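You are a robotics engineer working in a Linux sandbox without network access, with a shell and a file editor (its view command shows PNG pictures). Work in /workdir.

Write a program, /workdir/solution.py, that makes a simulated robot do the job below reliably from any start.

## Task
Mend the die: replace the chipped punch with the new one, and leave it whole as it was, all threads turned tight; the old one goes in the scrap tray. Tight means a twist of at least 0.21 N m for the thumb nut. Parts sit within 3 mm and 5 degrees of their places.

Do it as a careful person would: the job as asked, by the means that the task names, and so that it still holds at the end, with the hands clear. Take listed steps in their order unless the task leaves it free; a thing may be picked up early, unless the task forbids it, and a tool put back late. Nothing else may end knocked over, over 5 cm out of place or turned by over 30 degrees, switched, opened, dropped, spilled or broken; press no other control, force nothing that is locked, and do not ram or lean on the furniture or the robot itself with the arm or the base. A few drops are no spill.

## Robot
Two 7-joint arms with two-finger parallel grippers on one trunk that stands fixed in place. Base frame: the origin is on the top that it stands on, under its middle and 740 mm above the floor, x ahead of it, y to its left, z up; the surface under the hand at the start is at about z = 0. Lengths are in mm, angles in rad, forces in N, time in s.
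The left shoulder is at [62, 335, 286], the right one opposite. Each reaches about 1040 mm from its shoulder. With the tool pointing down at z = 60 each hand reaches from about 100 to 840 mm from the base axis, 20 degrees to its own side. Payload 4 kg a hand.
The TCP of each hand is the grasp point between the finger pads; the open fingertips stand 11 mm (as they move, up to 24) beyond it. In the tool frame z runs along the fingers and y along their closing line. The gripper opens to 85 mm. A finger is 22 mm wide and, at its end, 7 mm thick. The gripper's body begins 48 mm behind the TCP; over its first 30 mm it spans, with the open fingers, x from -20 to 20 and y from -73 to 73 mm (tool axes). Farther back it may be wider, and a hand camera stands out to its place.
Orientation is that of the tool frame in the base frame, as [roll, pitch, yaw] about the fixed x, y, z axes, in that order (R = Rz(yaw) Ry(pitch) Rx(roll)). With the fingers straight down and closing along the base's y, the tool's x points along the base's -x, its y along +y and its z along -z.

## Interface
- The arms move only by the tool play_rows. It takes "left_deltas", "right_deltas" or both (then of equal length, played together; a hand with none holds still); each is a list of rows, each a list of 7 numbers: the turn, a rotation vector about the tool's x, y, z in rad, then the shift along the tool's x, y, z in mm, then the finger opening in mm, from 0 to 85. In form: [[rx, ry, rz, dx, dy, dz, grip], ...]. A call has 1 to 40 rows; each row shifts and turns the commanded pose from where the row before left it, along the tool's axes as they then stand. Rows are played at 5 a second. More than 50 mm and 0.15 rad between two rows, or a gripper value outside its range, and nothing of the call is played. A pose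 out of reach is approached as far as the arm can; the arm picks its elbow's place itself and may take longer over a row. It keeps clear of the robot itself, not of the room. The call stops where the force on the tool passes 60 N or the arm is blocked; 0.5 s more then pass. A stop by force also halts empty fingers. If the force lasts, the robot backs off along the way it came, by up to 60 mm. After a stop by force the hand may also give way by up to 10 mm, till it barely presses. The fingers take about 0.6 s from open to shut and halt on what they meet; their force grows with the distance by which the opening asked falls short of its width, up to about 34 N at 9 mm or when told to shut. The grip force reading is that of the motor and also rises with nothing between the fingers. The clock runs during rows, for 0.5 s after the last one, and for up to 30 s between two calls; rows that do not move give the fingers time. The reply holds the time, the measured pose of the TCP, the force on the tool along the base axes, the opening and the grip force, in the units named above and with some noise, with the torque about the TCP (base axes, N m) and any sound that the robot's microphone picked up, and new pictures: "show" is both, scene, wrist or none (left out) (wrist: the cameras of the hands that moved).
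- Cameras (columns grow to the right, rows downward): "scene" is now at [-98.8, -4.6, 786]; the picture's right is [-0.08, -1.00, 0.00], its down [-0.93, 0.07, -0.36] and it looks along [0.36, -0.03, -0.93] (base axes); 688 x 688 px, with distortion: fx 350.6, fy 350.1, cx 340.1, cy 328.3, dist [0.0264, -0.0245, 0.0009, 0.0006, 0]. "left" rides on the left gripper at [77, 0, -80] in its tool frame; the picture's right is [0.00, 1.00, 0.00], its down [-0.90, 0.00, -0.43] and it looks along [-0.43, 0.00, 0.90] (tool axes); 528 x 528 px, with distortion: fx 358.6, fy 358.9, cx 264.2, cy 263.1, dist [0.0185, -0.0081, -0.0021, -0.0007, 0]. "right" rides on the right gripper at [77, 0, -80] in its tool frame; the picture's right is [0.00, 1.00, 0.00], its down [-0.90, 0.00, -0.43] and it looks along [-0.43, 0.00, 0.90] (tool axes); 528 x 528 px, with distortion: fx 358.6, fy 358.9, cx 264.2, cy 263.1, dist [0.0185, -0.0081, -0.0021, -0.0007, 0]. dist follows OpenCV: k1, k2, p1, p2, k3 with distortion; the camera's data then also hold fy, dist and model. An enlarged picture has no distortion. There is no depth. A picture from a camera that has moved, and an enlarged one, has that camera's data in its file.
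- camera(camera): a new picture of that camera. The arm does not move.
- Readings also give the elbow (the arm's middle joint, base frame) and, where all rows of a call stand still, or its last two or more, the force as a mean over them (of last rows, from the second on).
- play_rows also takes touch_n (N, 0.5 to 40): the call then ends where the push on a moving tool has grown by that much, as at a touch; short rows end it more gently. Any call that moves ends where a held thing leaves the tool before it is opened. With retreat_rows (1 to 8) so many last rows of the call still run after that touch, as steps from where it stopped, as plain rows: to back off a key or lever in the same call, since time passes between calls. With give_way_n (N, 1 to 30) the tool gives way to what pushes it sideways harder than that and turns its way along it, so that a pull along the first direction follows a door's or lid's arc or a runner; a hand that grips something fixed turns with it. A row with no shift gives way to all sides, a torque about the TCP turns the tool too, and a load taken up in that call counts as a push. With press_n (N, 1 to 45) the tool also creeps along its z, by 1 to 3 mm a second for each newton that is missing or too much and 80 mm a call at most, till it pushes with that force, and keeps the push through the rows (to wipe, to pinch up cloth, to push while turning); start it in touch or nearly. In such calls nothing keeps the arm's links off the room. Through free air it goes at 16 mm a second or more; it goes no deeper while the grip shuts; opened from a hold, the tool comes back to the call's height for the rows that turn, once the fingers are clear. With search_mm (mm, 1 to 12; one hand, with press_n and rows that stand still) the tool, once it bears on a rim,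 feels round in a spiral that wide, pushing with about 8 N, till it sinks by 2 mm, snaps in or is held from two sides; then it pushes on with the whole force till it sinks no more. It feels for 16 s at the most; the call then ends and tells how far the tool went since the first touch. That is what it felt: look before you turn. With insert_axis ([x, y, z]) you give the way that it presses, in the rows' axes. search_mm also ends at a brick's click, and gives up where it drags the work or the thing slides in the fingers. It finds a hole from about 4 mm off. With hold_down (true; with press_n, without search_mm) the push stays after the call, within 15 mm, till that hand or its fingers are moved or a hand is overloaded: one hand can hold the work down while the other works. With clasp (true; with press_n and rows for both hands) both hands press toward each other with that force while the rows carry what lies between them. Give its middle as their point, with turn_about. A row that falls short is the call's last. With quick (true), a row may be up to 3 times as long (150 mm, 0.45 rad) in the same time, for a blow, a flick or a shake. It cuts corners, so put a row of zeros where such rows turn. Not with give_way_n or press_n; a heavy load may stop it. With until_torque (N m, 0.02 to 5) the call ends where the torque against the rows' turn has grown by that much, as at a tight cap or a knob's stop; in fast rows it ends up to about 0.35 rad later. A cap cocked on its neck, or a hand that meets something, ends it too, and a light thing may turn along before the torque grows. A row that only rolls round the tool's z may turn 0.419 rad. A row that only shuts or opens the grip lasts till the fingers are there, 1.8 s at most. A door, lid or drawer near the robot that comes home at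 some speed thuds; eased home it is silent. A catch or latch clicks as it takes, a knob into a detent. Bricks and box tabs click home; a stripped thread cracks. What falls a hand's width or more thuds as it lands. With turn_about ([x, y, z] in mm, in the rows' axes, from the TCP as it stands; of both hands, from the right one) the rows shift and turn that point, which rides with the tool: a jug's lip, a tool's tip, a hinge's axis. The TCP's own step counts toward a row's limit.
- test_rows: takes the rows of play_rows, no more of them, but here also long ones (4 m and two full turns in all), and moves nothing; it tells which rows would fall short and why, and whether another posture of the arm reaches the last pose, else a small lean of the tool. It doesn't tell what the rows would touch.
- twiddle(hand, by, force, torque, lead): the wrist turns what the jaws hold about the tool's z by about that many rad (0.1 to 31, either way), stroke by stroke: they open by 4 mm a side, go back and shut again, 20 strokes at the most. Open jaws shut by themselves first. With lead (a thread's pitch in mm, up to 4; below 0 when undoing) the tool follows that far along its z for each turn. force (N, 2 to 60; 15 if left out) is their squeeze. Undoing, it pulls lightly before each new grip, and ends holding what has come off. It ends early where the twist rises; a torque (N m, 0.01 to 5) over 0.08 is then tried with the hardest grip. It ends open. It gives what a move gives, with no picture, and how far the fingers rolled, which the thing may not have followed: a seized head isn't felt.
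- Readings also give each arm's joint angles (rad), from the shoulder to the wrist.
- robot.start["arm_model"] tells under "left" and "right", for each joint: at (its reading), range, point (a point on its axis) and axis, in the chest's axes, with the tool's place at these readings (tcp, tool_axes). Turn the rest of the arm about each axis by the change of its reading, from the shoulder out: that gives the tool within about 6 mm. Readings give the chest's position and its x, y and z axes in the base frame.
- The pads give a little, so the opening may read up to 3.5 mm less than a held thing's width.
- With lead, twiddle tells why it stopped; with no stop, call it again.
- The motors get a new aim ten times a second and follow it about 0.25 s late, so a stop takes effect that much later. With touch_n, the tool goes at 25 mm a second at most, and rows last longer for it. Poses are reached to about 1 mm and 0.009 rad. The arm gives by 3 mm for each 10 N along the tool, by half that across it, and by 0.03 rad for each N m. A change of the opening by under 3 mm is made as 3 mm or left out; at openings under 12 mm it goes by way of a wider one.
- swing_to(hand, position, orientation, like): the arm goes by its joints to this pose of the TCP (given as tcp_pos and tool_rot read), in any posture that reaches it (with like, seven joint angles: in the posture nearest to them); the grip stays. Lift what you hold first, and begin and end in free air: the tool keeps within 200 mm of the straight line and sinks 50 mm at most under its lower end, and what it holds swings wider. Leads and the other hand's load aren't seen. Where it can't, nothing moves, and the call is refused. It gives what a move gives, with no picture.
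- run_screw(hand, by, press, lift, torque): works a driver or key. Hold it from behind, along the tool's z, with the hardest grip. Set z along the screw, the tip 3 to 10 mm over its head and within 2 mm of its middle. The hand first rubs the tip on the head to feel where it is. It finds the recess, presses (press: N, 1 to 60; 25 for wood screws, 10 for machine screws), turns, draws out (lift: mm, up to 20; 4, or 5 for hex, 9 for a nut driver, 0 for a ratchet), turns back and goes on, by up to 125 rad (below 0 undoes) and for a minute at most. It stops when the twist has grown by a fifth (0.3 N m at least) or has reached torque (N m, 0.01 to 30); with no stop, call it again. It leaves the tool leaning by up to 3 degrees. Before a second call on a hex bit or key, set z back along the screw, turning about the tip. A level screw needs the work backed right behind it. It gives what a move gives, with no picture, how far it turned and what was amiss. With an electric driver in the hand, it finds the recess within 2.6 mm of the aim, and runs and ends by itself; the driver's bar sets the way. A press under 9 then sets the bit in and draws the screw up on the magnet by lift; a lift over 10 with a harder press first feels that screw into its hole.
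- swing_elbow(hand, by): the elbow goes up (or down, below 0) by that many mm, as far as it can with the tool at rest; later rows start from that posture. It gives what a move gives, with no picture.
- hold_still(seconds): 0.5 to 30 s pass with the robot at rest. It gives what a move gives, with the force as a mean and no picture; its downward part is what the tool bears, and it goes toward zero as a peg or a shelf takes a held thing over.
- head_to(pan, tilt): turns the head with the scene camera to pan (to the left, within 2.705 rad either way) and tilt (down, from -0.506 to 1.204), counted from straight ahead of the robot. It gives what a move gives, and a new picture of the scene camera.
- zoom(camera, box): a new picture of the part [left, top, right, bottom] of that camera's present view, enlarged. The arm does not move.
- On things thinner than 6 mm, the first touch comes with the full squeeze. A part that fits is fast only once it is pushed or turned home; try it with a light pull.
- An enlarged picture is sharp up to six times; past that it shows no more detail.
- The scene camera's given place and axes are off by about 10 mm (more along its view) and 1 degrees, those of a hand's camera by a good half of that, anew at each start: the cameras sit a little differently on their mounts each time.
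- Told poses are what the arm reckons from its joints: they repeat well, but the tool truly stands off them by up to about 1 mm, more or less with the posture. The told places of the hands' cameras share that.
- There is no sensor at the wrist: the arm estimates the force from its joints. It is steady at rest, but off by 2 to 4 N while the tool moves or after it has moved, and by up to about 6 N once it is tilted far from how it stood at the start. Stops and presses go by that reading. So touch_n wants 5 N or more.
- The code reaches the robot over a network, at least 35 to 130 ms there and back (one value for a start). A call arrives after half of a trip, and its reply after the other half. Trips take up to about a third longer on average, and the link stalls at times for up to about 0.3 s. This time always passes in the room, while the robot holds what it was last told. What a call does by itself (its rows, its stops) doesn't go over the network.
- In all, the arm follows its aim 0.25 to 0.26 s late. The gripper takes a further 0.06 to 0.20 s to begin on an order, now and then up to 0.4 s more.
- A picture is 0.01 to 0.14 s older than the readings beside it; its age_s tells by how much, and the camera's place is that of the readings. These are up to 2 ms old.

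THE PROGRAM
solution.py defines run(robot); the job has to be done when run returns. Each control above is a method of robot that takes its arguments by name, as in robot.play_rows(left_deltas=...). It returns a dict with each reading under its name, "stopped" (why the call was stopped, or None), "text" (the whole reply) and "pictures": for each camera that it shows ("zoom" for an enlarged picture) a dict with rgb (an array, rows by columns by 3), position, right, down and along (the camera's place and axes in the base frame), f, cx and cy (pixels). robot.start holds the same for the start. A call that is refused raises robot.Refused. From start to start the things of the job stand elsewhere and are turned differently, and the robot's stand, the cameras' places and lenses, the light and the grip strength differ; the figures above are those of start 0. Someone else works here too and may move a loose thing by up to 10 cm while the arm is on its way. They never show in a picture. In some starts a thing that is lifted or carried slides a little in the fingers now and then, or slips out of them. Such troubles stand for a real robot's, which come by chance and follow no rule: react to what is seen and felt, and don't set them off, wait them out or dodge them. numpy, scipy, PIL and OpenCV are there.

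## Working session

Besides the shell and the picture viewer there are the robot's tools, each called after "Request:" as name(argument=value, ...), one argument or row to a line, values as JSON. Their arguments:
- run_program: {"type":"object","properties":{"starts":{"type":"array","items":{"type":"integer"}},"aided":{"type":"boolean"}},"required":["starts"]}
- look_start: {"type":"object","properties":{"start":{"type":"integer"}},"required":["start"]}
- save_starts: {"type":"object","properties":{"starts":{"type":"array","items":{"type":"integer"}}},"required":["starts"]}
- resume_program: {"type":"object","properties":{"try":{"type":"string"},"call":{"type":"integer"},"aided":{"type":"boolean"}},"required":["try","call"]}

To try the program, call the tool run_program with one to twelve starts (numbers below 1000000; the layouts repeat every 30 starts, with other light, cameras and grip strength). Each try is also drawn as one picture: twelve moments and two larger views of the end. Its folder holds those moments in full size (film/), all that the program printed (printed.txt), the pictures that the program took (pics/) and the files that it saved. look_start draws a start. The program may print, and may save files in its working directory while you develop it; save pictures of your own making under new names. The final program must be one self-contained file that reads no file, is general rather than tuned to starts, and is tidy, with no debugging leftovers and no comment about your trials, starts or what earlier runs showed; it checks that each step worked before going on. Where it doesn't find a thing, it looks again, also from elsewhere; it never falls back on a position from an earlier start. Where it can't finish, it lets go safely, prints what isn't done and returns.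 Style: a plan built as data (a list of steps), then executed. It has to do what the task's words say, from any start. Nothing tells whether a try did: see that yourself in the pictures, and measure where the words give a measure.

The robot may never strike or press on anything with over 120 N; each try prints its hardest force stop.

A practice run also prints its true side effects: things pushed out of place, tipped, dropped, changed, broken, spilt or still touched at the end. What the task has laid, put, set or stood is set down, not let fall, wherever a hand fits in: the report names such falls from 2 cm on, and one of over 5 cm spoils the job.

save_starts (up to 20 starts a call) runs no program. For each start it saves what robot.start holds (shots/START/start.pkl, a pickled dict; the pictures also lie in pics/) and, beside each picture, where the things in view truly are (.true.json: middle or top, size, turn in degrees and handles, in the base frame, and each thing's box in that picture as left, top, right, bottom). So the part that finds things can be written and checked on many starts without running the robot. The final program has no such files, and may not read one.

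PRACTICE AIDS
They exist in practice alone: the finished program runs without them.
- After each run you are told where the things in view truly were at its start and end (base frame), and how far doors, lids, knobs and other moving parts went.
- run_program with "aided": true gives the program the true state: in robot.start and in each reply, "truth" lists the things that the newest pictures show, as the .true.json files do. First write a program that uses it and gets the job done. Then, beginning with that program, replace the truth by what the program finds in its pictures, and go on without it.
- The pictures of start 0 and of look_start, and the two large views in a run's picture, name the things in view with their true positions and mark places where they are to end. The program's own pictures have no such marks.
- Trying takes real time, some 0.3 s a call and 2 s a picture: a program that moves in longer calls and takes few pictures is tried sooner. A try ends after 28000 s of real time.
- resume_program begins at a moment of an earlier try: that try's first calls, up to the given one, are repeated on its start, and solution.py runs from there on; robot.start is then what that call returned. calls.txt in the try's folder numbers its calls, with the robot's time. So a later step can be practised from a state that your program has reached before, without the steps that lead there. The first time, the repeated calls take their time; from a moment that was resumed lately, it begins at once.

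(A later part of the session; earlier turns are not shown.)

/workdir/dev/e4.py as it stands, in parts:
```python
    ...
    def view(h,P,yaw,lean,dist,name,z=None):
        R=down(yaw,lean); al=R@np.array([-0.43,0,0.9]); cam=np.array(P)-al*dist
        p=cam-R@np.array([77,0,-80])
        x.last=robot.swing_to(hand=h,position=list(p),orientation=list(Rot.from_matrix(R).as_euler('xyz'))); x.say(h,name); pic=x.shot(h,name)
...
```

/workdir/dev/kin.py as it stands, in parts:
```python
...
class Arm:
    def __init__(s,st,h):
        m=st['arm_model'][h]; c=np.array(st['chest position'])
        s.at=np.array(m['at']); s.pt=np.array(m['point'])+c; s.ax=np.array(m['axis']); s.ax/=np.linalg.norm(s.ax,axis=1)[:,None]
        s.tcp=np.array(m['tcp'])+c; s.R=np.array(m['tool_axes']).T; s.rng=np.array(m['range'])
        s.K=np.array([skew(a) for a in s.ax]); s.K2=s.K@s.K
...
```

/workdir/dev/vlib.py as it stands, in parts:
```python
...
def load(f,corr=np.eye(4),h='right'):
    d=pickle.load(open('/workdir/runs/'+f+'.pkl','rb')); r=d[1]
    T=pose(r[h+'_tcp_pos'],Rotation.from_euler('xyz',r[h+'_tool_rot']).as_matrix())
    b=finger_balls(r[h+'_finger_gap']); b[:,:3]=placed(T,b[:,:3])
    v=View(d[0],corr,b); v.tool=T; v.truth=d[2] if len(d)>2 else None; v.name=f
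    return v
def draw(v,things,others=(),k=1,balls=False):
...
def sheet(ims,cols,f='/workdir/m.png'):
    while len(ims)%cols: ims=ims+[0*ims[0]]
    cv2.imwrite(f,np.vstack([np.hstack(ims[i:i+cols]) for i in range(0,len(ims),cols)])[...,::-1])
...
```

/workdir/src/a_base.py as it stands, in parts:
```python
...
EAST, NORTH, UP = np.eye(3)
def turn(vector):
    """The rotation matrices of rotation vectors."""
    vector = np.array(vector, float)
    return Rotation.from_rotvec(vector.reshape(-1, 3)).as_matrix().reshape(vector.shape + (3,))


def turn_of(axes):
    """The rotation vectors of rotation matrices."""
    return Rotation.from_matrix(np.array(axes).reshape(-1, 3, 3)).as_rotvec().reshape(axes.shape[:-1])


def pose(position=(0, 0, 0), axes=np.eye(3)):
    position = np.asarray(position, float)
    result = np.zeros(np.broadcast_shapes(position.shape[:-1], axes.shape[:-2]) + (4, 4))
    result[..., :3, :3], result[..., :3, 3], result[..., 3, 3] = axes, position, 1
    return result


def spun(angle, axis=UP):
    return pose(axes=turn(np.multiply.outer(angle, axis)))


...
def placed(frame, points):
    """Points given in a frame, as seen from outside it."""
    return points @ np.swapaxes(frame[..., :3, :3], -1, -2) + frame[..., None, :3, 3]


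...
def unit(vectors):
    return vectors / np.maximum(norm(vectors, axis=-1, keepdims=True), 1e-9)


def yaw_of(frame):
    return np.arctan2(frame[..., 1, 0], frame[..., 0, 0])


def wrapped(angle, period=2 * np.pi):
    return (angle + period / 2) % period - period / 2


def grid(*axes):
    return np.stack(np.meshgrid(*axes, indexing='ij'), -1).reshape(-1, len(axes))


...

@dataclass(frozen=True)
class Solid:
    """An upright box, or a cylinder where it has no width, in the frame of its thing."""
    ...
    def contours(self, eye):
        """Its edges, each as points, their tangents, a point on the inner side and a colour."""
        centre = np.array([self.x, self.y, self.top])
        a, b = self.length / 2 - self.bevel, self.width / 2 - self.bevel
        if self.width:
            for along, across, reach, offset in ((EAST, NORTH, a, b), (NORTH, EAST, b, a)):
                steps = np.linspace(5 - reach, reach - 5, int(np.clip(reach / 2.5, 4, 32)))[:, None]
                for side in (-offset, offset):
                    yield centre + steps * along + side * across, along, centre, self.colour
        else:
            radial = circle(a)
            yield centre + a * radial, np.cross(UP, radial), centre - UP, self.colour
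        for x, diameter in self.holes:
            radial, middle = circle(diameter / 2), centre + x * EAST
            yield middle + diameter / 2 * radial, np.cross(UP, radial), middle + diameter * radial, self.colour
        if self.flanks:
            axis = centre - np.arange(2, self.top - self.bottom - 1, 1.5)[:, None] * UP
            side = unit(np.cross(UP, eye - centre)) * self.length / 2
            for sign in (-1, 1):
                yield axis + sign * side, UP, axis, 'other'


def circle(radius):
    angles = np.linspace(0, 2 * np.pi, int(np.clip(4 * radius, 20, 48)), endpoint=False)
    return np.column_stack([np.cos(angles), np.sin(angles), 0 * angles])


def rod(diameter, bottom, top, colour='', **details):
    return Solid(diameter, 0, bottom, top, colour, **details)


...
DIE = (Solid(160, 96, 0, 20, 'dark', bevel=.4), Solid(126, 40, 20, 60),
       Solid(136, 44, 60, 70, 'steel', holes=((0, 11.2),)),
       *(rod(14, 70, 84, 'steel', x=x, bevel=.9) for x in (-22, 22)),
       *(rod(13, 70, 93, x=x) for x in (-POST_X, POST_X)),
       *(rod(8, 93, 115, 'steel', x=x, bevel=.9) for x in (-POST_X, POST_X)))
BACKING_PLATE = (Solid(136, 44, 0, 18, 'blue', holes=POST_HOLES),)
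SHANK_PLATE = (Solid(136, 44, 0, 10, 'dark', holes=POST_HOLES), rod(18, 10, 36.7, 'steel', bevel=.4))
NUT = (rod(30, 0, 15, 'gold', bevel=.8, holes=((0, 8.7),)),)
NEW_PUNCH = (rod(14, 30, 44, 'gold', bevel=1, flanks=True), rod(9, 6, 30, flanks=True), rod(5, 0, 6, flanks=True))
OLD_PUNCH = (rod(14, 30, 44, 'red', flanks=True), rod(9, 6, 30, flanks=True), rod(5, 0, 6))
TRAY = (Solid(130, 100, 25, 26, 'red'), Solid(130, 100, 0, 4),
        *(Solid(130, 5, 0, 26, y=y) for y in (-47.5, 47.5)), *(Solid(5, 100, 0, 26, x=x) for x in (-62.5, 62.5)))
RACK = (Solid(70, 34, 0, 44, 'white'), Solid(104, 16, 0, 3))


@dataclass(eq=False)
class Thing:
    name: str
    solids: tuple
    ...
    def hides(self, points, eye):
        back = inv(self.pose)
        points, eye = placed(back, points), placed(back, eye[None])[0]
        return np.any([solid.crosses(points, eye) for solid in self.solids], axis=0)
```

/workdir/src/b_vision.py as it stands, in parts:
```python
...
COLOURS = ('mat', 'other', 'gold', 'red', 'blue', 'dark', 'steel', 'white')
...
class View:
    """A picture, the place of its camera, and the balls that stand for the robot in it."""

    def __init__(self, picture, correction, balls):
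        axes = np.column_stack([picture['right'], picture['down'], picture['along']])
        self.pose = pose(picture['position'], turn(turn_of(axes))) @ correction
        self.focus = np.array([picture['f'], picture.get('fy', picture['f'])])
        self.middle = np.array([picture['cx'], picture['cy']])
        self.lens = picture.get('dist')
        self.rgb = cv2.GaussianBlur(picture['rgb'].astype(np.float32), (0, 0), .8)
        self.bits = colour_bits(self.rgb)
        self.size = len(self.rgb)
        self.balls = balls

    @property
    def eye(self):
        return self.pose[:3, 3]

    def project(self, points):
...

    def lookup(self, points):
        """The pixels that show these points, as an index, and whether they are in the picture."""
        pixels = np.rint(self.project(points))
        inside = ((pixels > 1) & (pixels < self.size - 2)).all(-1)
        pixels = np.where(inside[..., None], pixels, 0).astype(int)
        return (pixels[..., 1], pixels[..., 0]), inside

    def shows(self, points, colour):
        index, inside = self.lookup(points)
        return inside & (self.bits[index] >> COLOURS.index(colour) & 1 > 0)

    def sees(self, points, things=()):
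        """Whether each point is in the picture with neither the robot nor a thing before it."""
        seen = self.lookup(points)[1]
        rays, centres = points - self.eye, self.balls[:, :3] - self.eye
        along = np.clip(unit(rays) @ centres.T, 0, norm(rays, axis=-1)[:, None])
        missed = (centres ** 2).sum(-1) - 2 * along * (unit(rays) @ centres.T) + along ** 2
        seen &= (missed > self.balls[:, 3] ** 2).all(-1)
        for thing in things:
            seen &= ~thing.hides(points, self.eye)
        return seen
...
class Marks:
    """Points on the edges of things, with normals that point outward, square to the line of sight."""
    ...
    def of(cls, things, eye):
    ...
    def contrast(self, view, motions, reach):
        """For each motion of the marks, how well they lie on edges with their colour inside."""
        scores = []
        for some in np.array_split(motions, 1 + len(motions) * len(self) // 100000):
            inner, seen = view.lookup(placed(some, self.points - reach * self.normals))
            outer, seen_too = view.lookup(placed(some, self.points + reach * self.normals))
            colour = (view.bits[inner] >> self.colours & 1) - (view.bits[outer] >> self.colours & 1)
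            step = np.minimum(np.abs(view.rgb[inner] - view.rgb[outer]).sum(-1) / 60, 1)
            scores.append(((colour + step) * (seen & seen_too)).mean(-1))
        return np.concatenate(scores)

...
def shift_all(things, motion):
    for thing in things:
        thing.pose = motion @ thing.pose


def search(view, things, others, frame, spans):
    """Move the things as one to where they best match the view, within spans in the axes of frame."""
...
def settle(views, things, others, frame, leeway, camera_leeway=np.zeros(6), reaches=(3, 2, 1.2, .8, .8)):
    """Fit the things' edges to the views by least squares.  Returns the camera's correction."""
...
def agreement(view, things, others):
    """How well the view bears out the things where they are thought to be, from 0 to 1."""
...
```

View /workdir/m.png

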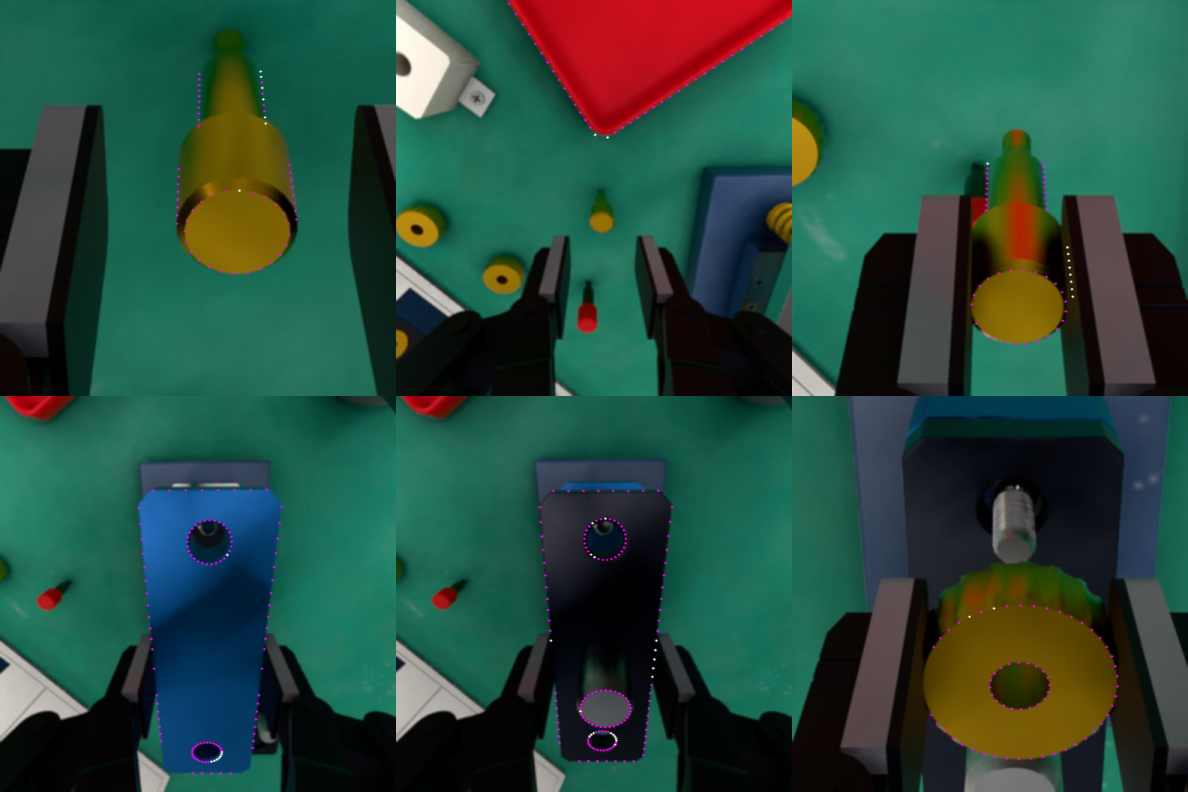

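```bash
cd /workdir && python3 - <<'EOF'
s=open('src/a_base.py').read()
s=s.replace("""                yield axis + sign * side, UP, axis, 'other'
""","""                yield axis + sign * side, UP, axis, 'other'
            radial, foot = circle(self.length / 2), centre + (self.bottom - self.top) * UP
            yield foot + self.length / 2 * radial, np.cross(UP, radial), foot + 3 * UP, 'other'
""")
s=s.replace("rod(14, 30, 44, 'gold', bevel=1, flanks=True)","rod(14, 30, 44, 'gold', bevel=.9, flanks=True)")
s=s.replace("""Solid(104, 16, 0, 3))
""","""Solid(104, 16, 0, 3))
LEAFLET = (Solid(420, 297, -4, 0, 'white'), Solid(420, 230, -50, 0, y=-33))
LEAFLET_STANDING = pose((0, 0, 132.5), turn(1.1 * EAST))
MAST = (rod(94, 0, 46), rod(50, 46, 88), Solid(177, 46, 86, 118, x=-6.5), rod(72, 86, 118, x=-68))
POLE, POLE_FOOT = (rod(38, 0, 720),), pose((5, 0, 102), turn(-.248 * NORTH))
""")
open('src/a_base.py','w').write(s)
s=open('src/b_vision.py').read()
s=s.replace('''    """A picture, the place of its camera, and the balls that stand for the robot in it."""
''','''    """A picture, the place of its camera, and which of its pixels the robot leaves clear."""
''')
s=s.replace("""        self.size = len(self.rgb)
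        self.balls = balls
""","""        self.clear = self.clear_of(balls)

    def clear_of(self, balls):
        height, width = self.bits.shape
        pixels = grid(np.arange(1.5, height, 4), np.arange(1.5, width, 4))[:, ::-1]
        rays = unit(np.column_stack([(pixels - self.middle) / self.focus, np.ones(len(pixels))]))
        centres = placed(inv(self.pose), balls[:, :3])
        tangents = (centres ** 2).sum(-1) - balls[:, 3] ** 2
        ahead = (tangents > 400) & (centres[:, 2] > 0)
        missed = (rays @ centres[ahead].T < np.sqrt(tangents[ahead])).all(-1)
        clear = cv2.resize(missed.reshape(height // 4, -1).astype(np.uint8), (width, height)) > 0
        clear[:2] = clear[-2:] = clear[:, :2] = clear[:, -2:] = False
        return clear
""")
a=s.index("    def lookup(self"); b=s.index("@dataclass\nclass Marks")
s=s[:a]+'''    def lookup(self, points):
        """The pixels that show these points, as an index, and whether those are in clear view."""
        pixels = np.clip(self.project(points) + .5, 0, np.array(self.bits.shape[::-1]) - 1).astype(int)
        index = pixels[..., 1], pixels[..., 0]
        return index, self.clear[index]

    def shows(self, points, colour):
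        index, clear = self.lookup(points)
        return clear & (self.bits[index] >> COLOURS.index(colour) & 1 > 0)

    def sees(self, points, things=()):
        """Whether each point is in the picture with neither the robot nor a thing before it."""
        seen = self.lookup(points)[1]
        for thing in things:
            if seen.any():
                seen[seen] = ~thing.hides(points[seen], self.eye)
        return seen


'''+s[b:]
s=s.replace("colour = (view.bits[inner] >> self.colours & 1) - (view.bits[outer] >> self.colours & 1)","colour = (view.bits[inner] >> self.colours & 1) * (1 - (view.bits[outer] >> self.colours & 1))")
s+='''

def sightings(view, things, others, posture, count=4):
    """The likeliest poses of things[0], resting in this posture, with the rest riding on it."""
    face = things[0].solids[0]
    shift_all(things, posture @ inv(things[0].pose))
    marks = Marks.of(things, 2000 * UP)
    marks = marks[~np.any([thing.hides(marks.points + .5 * marks.normals + 1.5 * UP, 2000 * UP)
                           for thing in things], axis=0)]
    marks = marks[::1 + len(marks) // 100]
    middle = placed(posture, np.array([[0, 0, face.top - 7 * face.flanks * (posture[2, 2] < .5)]]))[0]
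    breadth = face.width or face.length
    step = np.clip(breadth / 12, 2, 14)
    cells = grid(*(np.arange(low, high, step) for low, high in ROOM), [middle[2]])
    cells = cells[view.shows(cells, 'other')]
    coloured = view.shows(cells[:, None] + circle(0)[::2] * .33 * breadth, face.colour).mean(-1)
    cells = cells[coloured > .45]
    if not len(cells):
        return []
    reach = norm(marks.points[:, :2] - middle[:2], axis=-1).max()
    upright = posture[2, 2] > .99
    yaws = np.arange(0, (np.pi if face.width else 1e-9) if upright else 2 * np.pi, 1.5 * step / reach)
    motions = (pose(cells)[:, None] @ spun(yaws) @ pose(-middle)).reshape(-1, 4, 4)
    rough = marks[::5].contrast(view, motions, step)
    motions = motions[np.argsort(-rough)[:4000]]
    scores, found = marks.contrast(view, motions, step), []
    while len(found) < count and scores.max() > .25:
        best = motions[scores.argmax()]
        found.append(best @ posture)
        scores[norm(placed(motions, middle[None])[:, 0] - placed(best, middle[None]), axis=-1) < breadth / 2] = 0
    return found


ROOM = (-400, 800), (-800, 800)
'''
open('src/b_vision.py','w').write(s)
EOF
cat > src/c_arm.py <<'EOF'


# ---------------------------------------------------------------------------------- kinematics

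def fingertip(gap):
    """How far the fingertips stand beyond the TCP at this opening."""
    return np.interp(gap, [0, 14, 30, 44, 60, 85], [24.3, 24.4, 23.8, 22.2, 19.3, 11])


def hand_balls(gap):
    """Balls (x, y, z, radius) in the tool frame that cover the gripper, its camera and the wrist."""
    tip, half, balls = fingertip(gap), gap / 2, []
    for side in (-1, 1):
        balls += [(x, side * (half + 4), tip - back, 4.5) for x in (-7, 0, 7) for back in (4.5, 12, 20)]
        balls += [(x, side * (half + out), tip - back, radius) for x in (-5, 5)
                  for out, back, radius in ((8, 29, 8.5), (15, 39, 10))]
        balls += [(0, side * (half + 19), tip - 53, 16), (0, side * (half / 2 + 36), -50, 18),
                  (0, side * 47, -72, 23), (0, side * (half / 2 + 10), -44, 15), (-48, side * 22, -162, 30)]
    balls += [(0, 0, -70, 23), (82, 0, -92, 26), (50, 0, -118, 20), (0, 0, -112, 42)]
    return np.array(balls + [(0, 0, z, 47) for z in (-150, -190, -230, -270)])


def balls_at(frame, balls):
    centres = placed(frame, balls[:, :3])
    return np.concatenate([centres, np.broadcast_to(balls[:, 3:], centres.shape[:-1] + (1,))], -1)


class Chain:
    """The joints of one arm.  Every method takes many postures at once."""

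    def __init__(self, model, chest):
        self.rest_angles, self.limits = np.array(model['at']), np.array(model['range'])
        self.points, self.axes = np.add(model['point'], chest), unit(np.array(model['axis']))
        self.tool = pose(np.add(model['tcp'], chest), turn(turn_of(np.array(model['tool_axes']).T)))
        self.cross = np.cross(np.eye(3), self.axes[:, None])
        self.shoulder = self.points[1]

    def forward(self, angles):
        """The tool's pose, and a point on each joint's axis with the direction of that axis."""
        change = (angles - self.rest_angles)[..., None, None]
        turns = np.eye(3) + np.sin(change) * self.cross + (1 - np.cos(change)) * (self.cross @ self.cross)
        axes, shift, points, directions = np.eye(3), np.zeros(angles.shape[:-1] + (3,)), [], []
        for joint, (point, axis) in enumerate(zip(self.points, self.axes)):
            points.append(axes @ point + shift)
            axes = axes @ turns[..., joint, :, :]
            directions.append(axes @ axis)
            shift = points[-1] - axes @ point
        return pose(shift, axes) @ self.tool, np.stack(points, -2), np.stack(directions, -2)

    def toward(self, angles, goals):
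        """One least-motion step of the joints toward the goals, and how far off the tool was."""
        tool, points, axes = self.forward(angles)
        twist = turn_of(goals[..., :3, :3] @ np.swapaxes(tool[..., :3, :3], -1, -2))
        error = np.concatenate([(goals - tool)[..., :3, 3] / 1000, twist], -1)
        rates = np.concatenate([np.cross(axes, tool[..., None, :3, 3] - points) / 1000, axes], -1)
        step = rates @ np.linalg.solve(np.swapaxes(rates, -1, -2) @ rates + 1e-5 * np.eye(6), error[..., None])
        step = step[..., 0] / np.maximum(1, np.abs(step).max((-1, -2))[..., None] / .4)
        return angles + step, norm(error, axis=-1)

    def balls(self, angles, gap):
        tool, points, _ = self.forward(angles)
        shoulder, elbow, wrist = (points[..., joint, None, :] for joint in (1, 3, 5))
        centres = np.concatenate([shoulder + (elbow - shoulder) * np.linspace(0, 1, 9)[:, None],
                                  elbow + (wrist - elbow) * np.linspace(0, 1, 7)[1:, None]], -2)
        links = np.concatenate([centres, np.full(centres.shape[:-1] + (1,), 54.)], -1)
        return np.concatenate([links, balls_at(tool, hand_balls(gap))], -2)
EOF
python3 - <<'EOF'
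import pickle
st=pickle.load(open('/workdir/shots/0/start.pkl','rb'))
import numpy as np
np.set_printoptions(precision=2,suppress=True,linewidth=200)
for h in('left','right'):
    m=st['arm_model'][h]; print(h,m['at']); print(np.c_[m['point'],m['axis']]); print(m['tcp'])
print(st['chest position'],st['left_elbow'])
EOF
sed -i "s/\[ab\]_/[abc]_/" dev/vlib.py
cat > dev/t4.py <<'EOF'
exec(open('/workdir/dev/vlib.py').read())
import json
def rod_balls(a,b,r,n): return np.c_[np.linspace(a,b,n),np.full(n,r)]
def scene(s):
    st=pickle.load(open(f'/workdir/shots/{s}/start.pkl','rb'))
    b=[Chain(st['arm_model'][h],st['chest position']).balls(np.array(st[h+'_joint angles']),85) for h in('left','right')]
    b+=[rod_balls((60,y,0),(60,y,240),48,6) for y in(-330,330)]+[rod_balls((5,0,102),(-146,0,700),20,30),rod_balls((-68,0,100),(62,0,100),27,7),rod_balls((0,0,10),(0,0,10),47,1)]
    b=np.vstack(b); b[:,3]+=10
    T={t['name']:t for t in json.load(open(f'/workdir/shots/{s}/pics/000_scene.true.json'))['things']}
    return View(st['pictures']['scene'],np.eye(4),b),T
def whole():
    return [Thing('die',DIE,np.eye(4)),Thing('b',BACKING_PLATE,pose((0,0,70))),Thing('s',SHANK_PLATE,pose((0,0,88)))]+[Thing('n',NUT,pose((x,0,98))) for x in(-52,52)]
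if __name__=='__main__':
  ims=[]
  for s in range(30):
    v,T=scene(s); out='%2d'%s; al=[]
    for name,th,post in(('die base',whole(),np.eye(4)),('scrap tray',[Thing('t',TRAY,np.eye(4))],np.eye(4)),('rack',[Thing('r',RACK,np.eye(4))],np.eye(4)),('leaflet',[Thing('l',LEAFLET,np.eye(4))],LEAFLET_STANDING)):
        t0=time.time(); res=[]
        for P in sightings(v,th,[],post):
            shift_all(th,P@inv(th[0].pose)); F=pose(P[:3,3]); k=2 if name=='leaflet' else 1
            search(v,th,[],F,[10*k,10*k,0,0,0,.1]); settle([v],th,[],F,[8,8,0,0,0,.1],reaches=(5,3,3))
            res.append((agreement(v,th,[]),th[0].pose))
        res.sort(key=lambda r:-r[0])
        if not res: out+=' | none'; continue
        shift_all(th,res[0][1]@inv(th[0].pose)); al+=th
        e=res[0][1][:2,3]-(T[name].get('centre',T[name].get('top'))[:2] if name in T else 0)
        out+=' | %4.0f %4.0f %4.0f ag %.2f %.2f %.1fs'%(*e,wrapped(np.degrees(yaw_of(res[0][1]))-(T[name]['yaw'] if name in T else 0),180),res[0][0],res[1][0] if len(res)>1 else 0,time.time()-t0)
    print(out)
    if s in(1,2,5,11,14,17): im=draw(v,al); im[~v.clear]//=2; ims.append(im[60:560,60:620])
  sheet(ims,3)
EOF
python3 dev/t4.py
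```

```text
left [0.32987, 0.41347, -0.35675, 1.39365, 0.14329, 1.35909, 2.44905]
[[  60.    330.   -128.3     0.      0.     -1.  ]
 [  61.7   335.1     0.      0.32    0.95    0.  ]
 [ 143.8   313.7   192.7     0.38   -0.13    0.92]
 [ 219.9   281.4   386.2     0.61    0.78   -0.14]
 [ 373.3   146.8   343.5     0.75   -0.62   -0.21]
 [ 453.2    80.8   321.4     0.64    0.77   -0.  ]
 [ 453.1    80.5   153.9     0.     -0.     -1.  ]]
[453.1, 80.3, 11.9]
right [-0.57282, 0.46112, -1.10375, 1.49784, 0.41207, 1.43518, 2.59705]
[[  60.   -330.   -128.3     0.      0.      1.  ]
 [  57.1  -334.5     0.      0.54    0.84    0.  ]
 [ 132.3  -390.6   188.4    -0.37    0.24   -0.9 ]
 [ 208.2  -436.2   379.4    -0.43    0.81    0.4 ]
 [ 382.2  -324.1   353.9    -0.85   -0.51    0.13]
 [ 471.9  -269.6   339.6    -0.52    0.86    0.  ]
 [ 471.9  -269.4   172.2    -0.     -0.      1.  ]]
[472.0, -269.3, 30.1]
[-0.1, 0.0, 285.9] [220.1, 280.9, 672.1]
 0 |   -2    2   -1 ag 0.61 0.25 0.5s |   -6   11   -1 ag 0.89 0.35 0.1s |  217 -246   88 ag 0.95 0.65 2.0s |  -33   11   -2 ag 0.82 0.50 0.6s
 1 |    9   -5    1 ag 0.61 0.23 0.5s | none |  430 -379  -44 ag 0.85 0.60 1.9s |  -86  268    6 ag 0.85 0.56 0.6s
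 2 |    9   -2    1 ag 0.57 0.22 0.3s |    2   -8    2 ag 0.93 0.39 0.1s |   25   99  -89 ag 0.85 0.50 0.8s | -360 -382  -87 ag 0.45 0.43 0.4s
 3 |    6    4   -0 ag 0.62 0.27 0.5s |    3    5    0 ag 0.87 0.45 0.1s |  678 -514   46 ag 1.00 0.95 2.1s |  106   69    0 ag 0.98 0.70 0.5s
 4 |   -1    3    1 ag 0.67 0.28 0.5s |    1   -6    1 ag 0.53 0.22 0.1s |  -16 -486    2 ag 0.82 0.80 1.7s |  119   73    1 ag 0.76 0.61 0.6s
 5 |  -13  -12    1 ag 0.57 0.23 0.5s |   -6   -6    1 ag 0.98 0.46 0.1s |  217  -68  -89 ag 0.85 0.68 1.6s |  -39  -20    0 ag 0.75 0.66 0.7s
 6 |    7    4   -0 ag 0.70 0.20 0.4s |    8    4    0 ag 0.97 0.36 0.1s |  190 -751    0 ag 0.85 0.80 2.2s |  -15    3    0 ag 0.64 0.62 0.7s
 7 |    2  -15   -0 ag 0.59 0.27 0.4s | none |  739 -626   42 ag 0.93 0.88 1.7s |  -24  -25    1 ag 0.57 0.41 0.5s
 8 |   13    9   -1 ag 0.69 0.22 0.4s |   12   16   -1 ag 0.91 0.58 0.1s |  235 -243   89 ag 0.85 0.62 1.8s |  -13   16   -2 ag 0.68 0.61 0.6s
 9 |   -1   -4   -1 ag 0.69 0.19 0.5s |    0   -7   -0 ag 0.99 0.46 0.1s |  675 -665   43 ag 0.88 0.88 1.6s |  107  106   -8 ag 0.73 0.54 0.7s
10 |    0    2   -1 ag 0.62 0.19 0.3s | none |  734 -587   44 ag 0.90 0.88 1.1s |  -22  -14    0 ag 0.68 0.55 0.5s
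11 |   24   -0   -0 ag 0.62 0.30 0.5s |   27    4    1 ag 0.52 0.25 0.1s |   39  209   90 ag 0.88 0.85 0.7s | -341  351   81 ag 0.45 0.00 0.1s
12 |  -14   -0    1 ag 0.59 0.23 0.5s |  -10    2    0 ag 0.95 0.44 0.1s |  800 -495   45 ag 0.88 0.85 1.3s |  -39  -19    0 ag 0.70 0.29 0.5s
13 |   14   -8    0 ag 0.61 0.23 0.4s |    9  -12    1 ag 0.98 0.39 0.1s |   31  100  -89 ag 0.85 0.85 0.9s | -266 -239   58 ag 0.51 0.08 0.3s
14 |  -12   -0    0 ag 0.71 0.32 0.3s |  -12    5    0 ag 0.99 0.40 0.1s |  -71  541   -1 ag 0.93 0.93 0.8s | -314  419   -0 ag 0.58 0.47 0.1s
15 |  -13   -4   -1 ag 0.55 0.29 0.5s |  -18   11   -0 ag 0.87 0.23 0.1s |  393 -368  -44 ag 1.00 0.95 1.2s |  -30  -20    2 ag 0.62 0.38 0.4s
16 |    7   -4    1 ag 0.69 0.27 0.5s |   11   -5    0 ag 1.00 0.61 0.1s |  695 -653   46 ag 0.97 0.93 1.5s |  -13  -24    0 ag 0.61 0.28 0.5s
17 |   -4  -17    0 ag 0.60 0.24 0.5s | none |  773 -577   44 ag 0.88 0.78 1.5s |  178  -35  -18 ag 0.53 0.49 0.5s
18 |  -12   -7   -1 ag 0.64 0.20 0.4s |  -15   -7   -0 ag 0.80 0.39 0.1s |  -65  511    2 ag 0.62 0.57 0.8s | -289 -324   32 ag 0.43 0.23 0.4s
19 |   -9   -8   -0 ag 0.75 0.25 0.6s |   -8   -7   -0 ag 1.00 0.36 0.1s |  719 -607   47 ag 0.90 0.82 1.9s |  -18  -20    1 ag 0.69 0.59 0.6s
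20 |   11    1    1 ag 0.73 0.19 0.4s |   14    1   -0 ag 1.00 0.43 0.1s |  738 -472   43 ag 0.93 0.85 1.7s |  -11  -13    1 ag 0.62 0.59 0.7s
21 |   12    2    0 ag 0.64 0.21 0.4s |   10   -1    0 ag 0.98 0.39 0.1s |   32  112  -88 ag 0.75 0.72 0.8s | -272  398    0 ag 0.73 0.39 0.3s
22 |   11  -10   -0 ag 0.66 0.20 0.6s |   -1   18    5 ag 0.41 0.24 0.0s |  674 -621   42 ag 0.85 0.85 1.9s |   -8  -32   -0 ag 0.54 0.28 0.6s
23 |   -9  -20   -1 ag 0.64 0.20 0.3s |   -9  -17   -1 ag 0.86 0.41 0.1s |  -94  505    1 ag 0.72 0.72 0.8s | -216 -199   69 ag 0.68 0.00 0.1s
24 |   -7    3   -0 ag 0.70 0.27 0.5s | none |  400 -366  -43 ag 0.95 0.93 1.1s |  -30  -11   -0 ag 0.72 0.44 0.4s
25 |   -3   13    0 ag 0.60 0.18 0.3s |   -5    8    0 ag 0.95 0.37 0.1s |  -57  520   -0 ag 0.60 0.55 0.9s | -277 -189   59 ag 0.66 0.62 0.4s
26 |  -19    1    0 ag 0.68 0.25 0.6s | none |  780 -510   46 ag 0.93 0.93 2.6s |  -35  -12    0 ag 0.77 0.69 0.8s
27 |   -5   -2   -0 ag 0.59 0.29 0.4s | none |  403 -375  -45 ag 0.88 0.85 1.2s |  -12  -23   -0 ag 0.76 0.48 0.5s
28 |   11    2    1 ag 0.68 0.22 0.5s |   13   16   15 ag 0.35 0.00 0.0s |  354 -369  -43 ag 0.85 0.82 1.3s |  -14   -6    1 ag 0.68 0.48 0.6s
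29 |    1   -5    1 ag 0.63 0.27 0.6s |    0   -2    1 ag 0.98 0.32 0.1s |  408 -372  -44 ag 1.00 0.95 1.3s |  315 -195  -10 ag 0.56 0.56 0.4s
```

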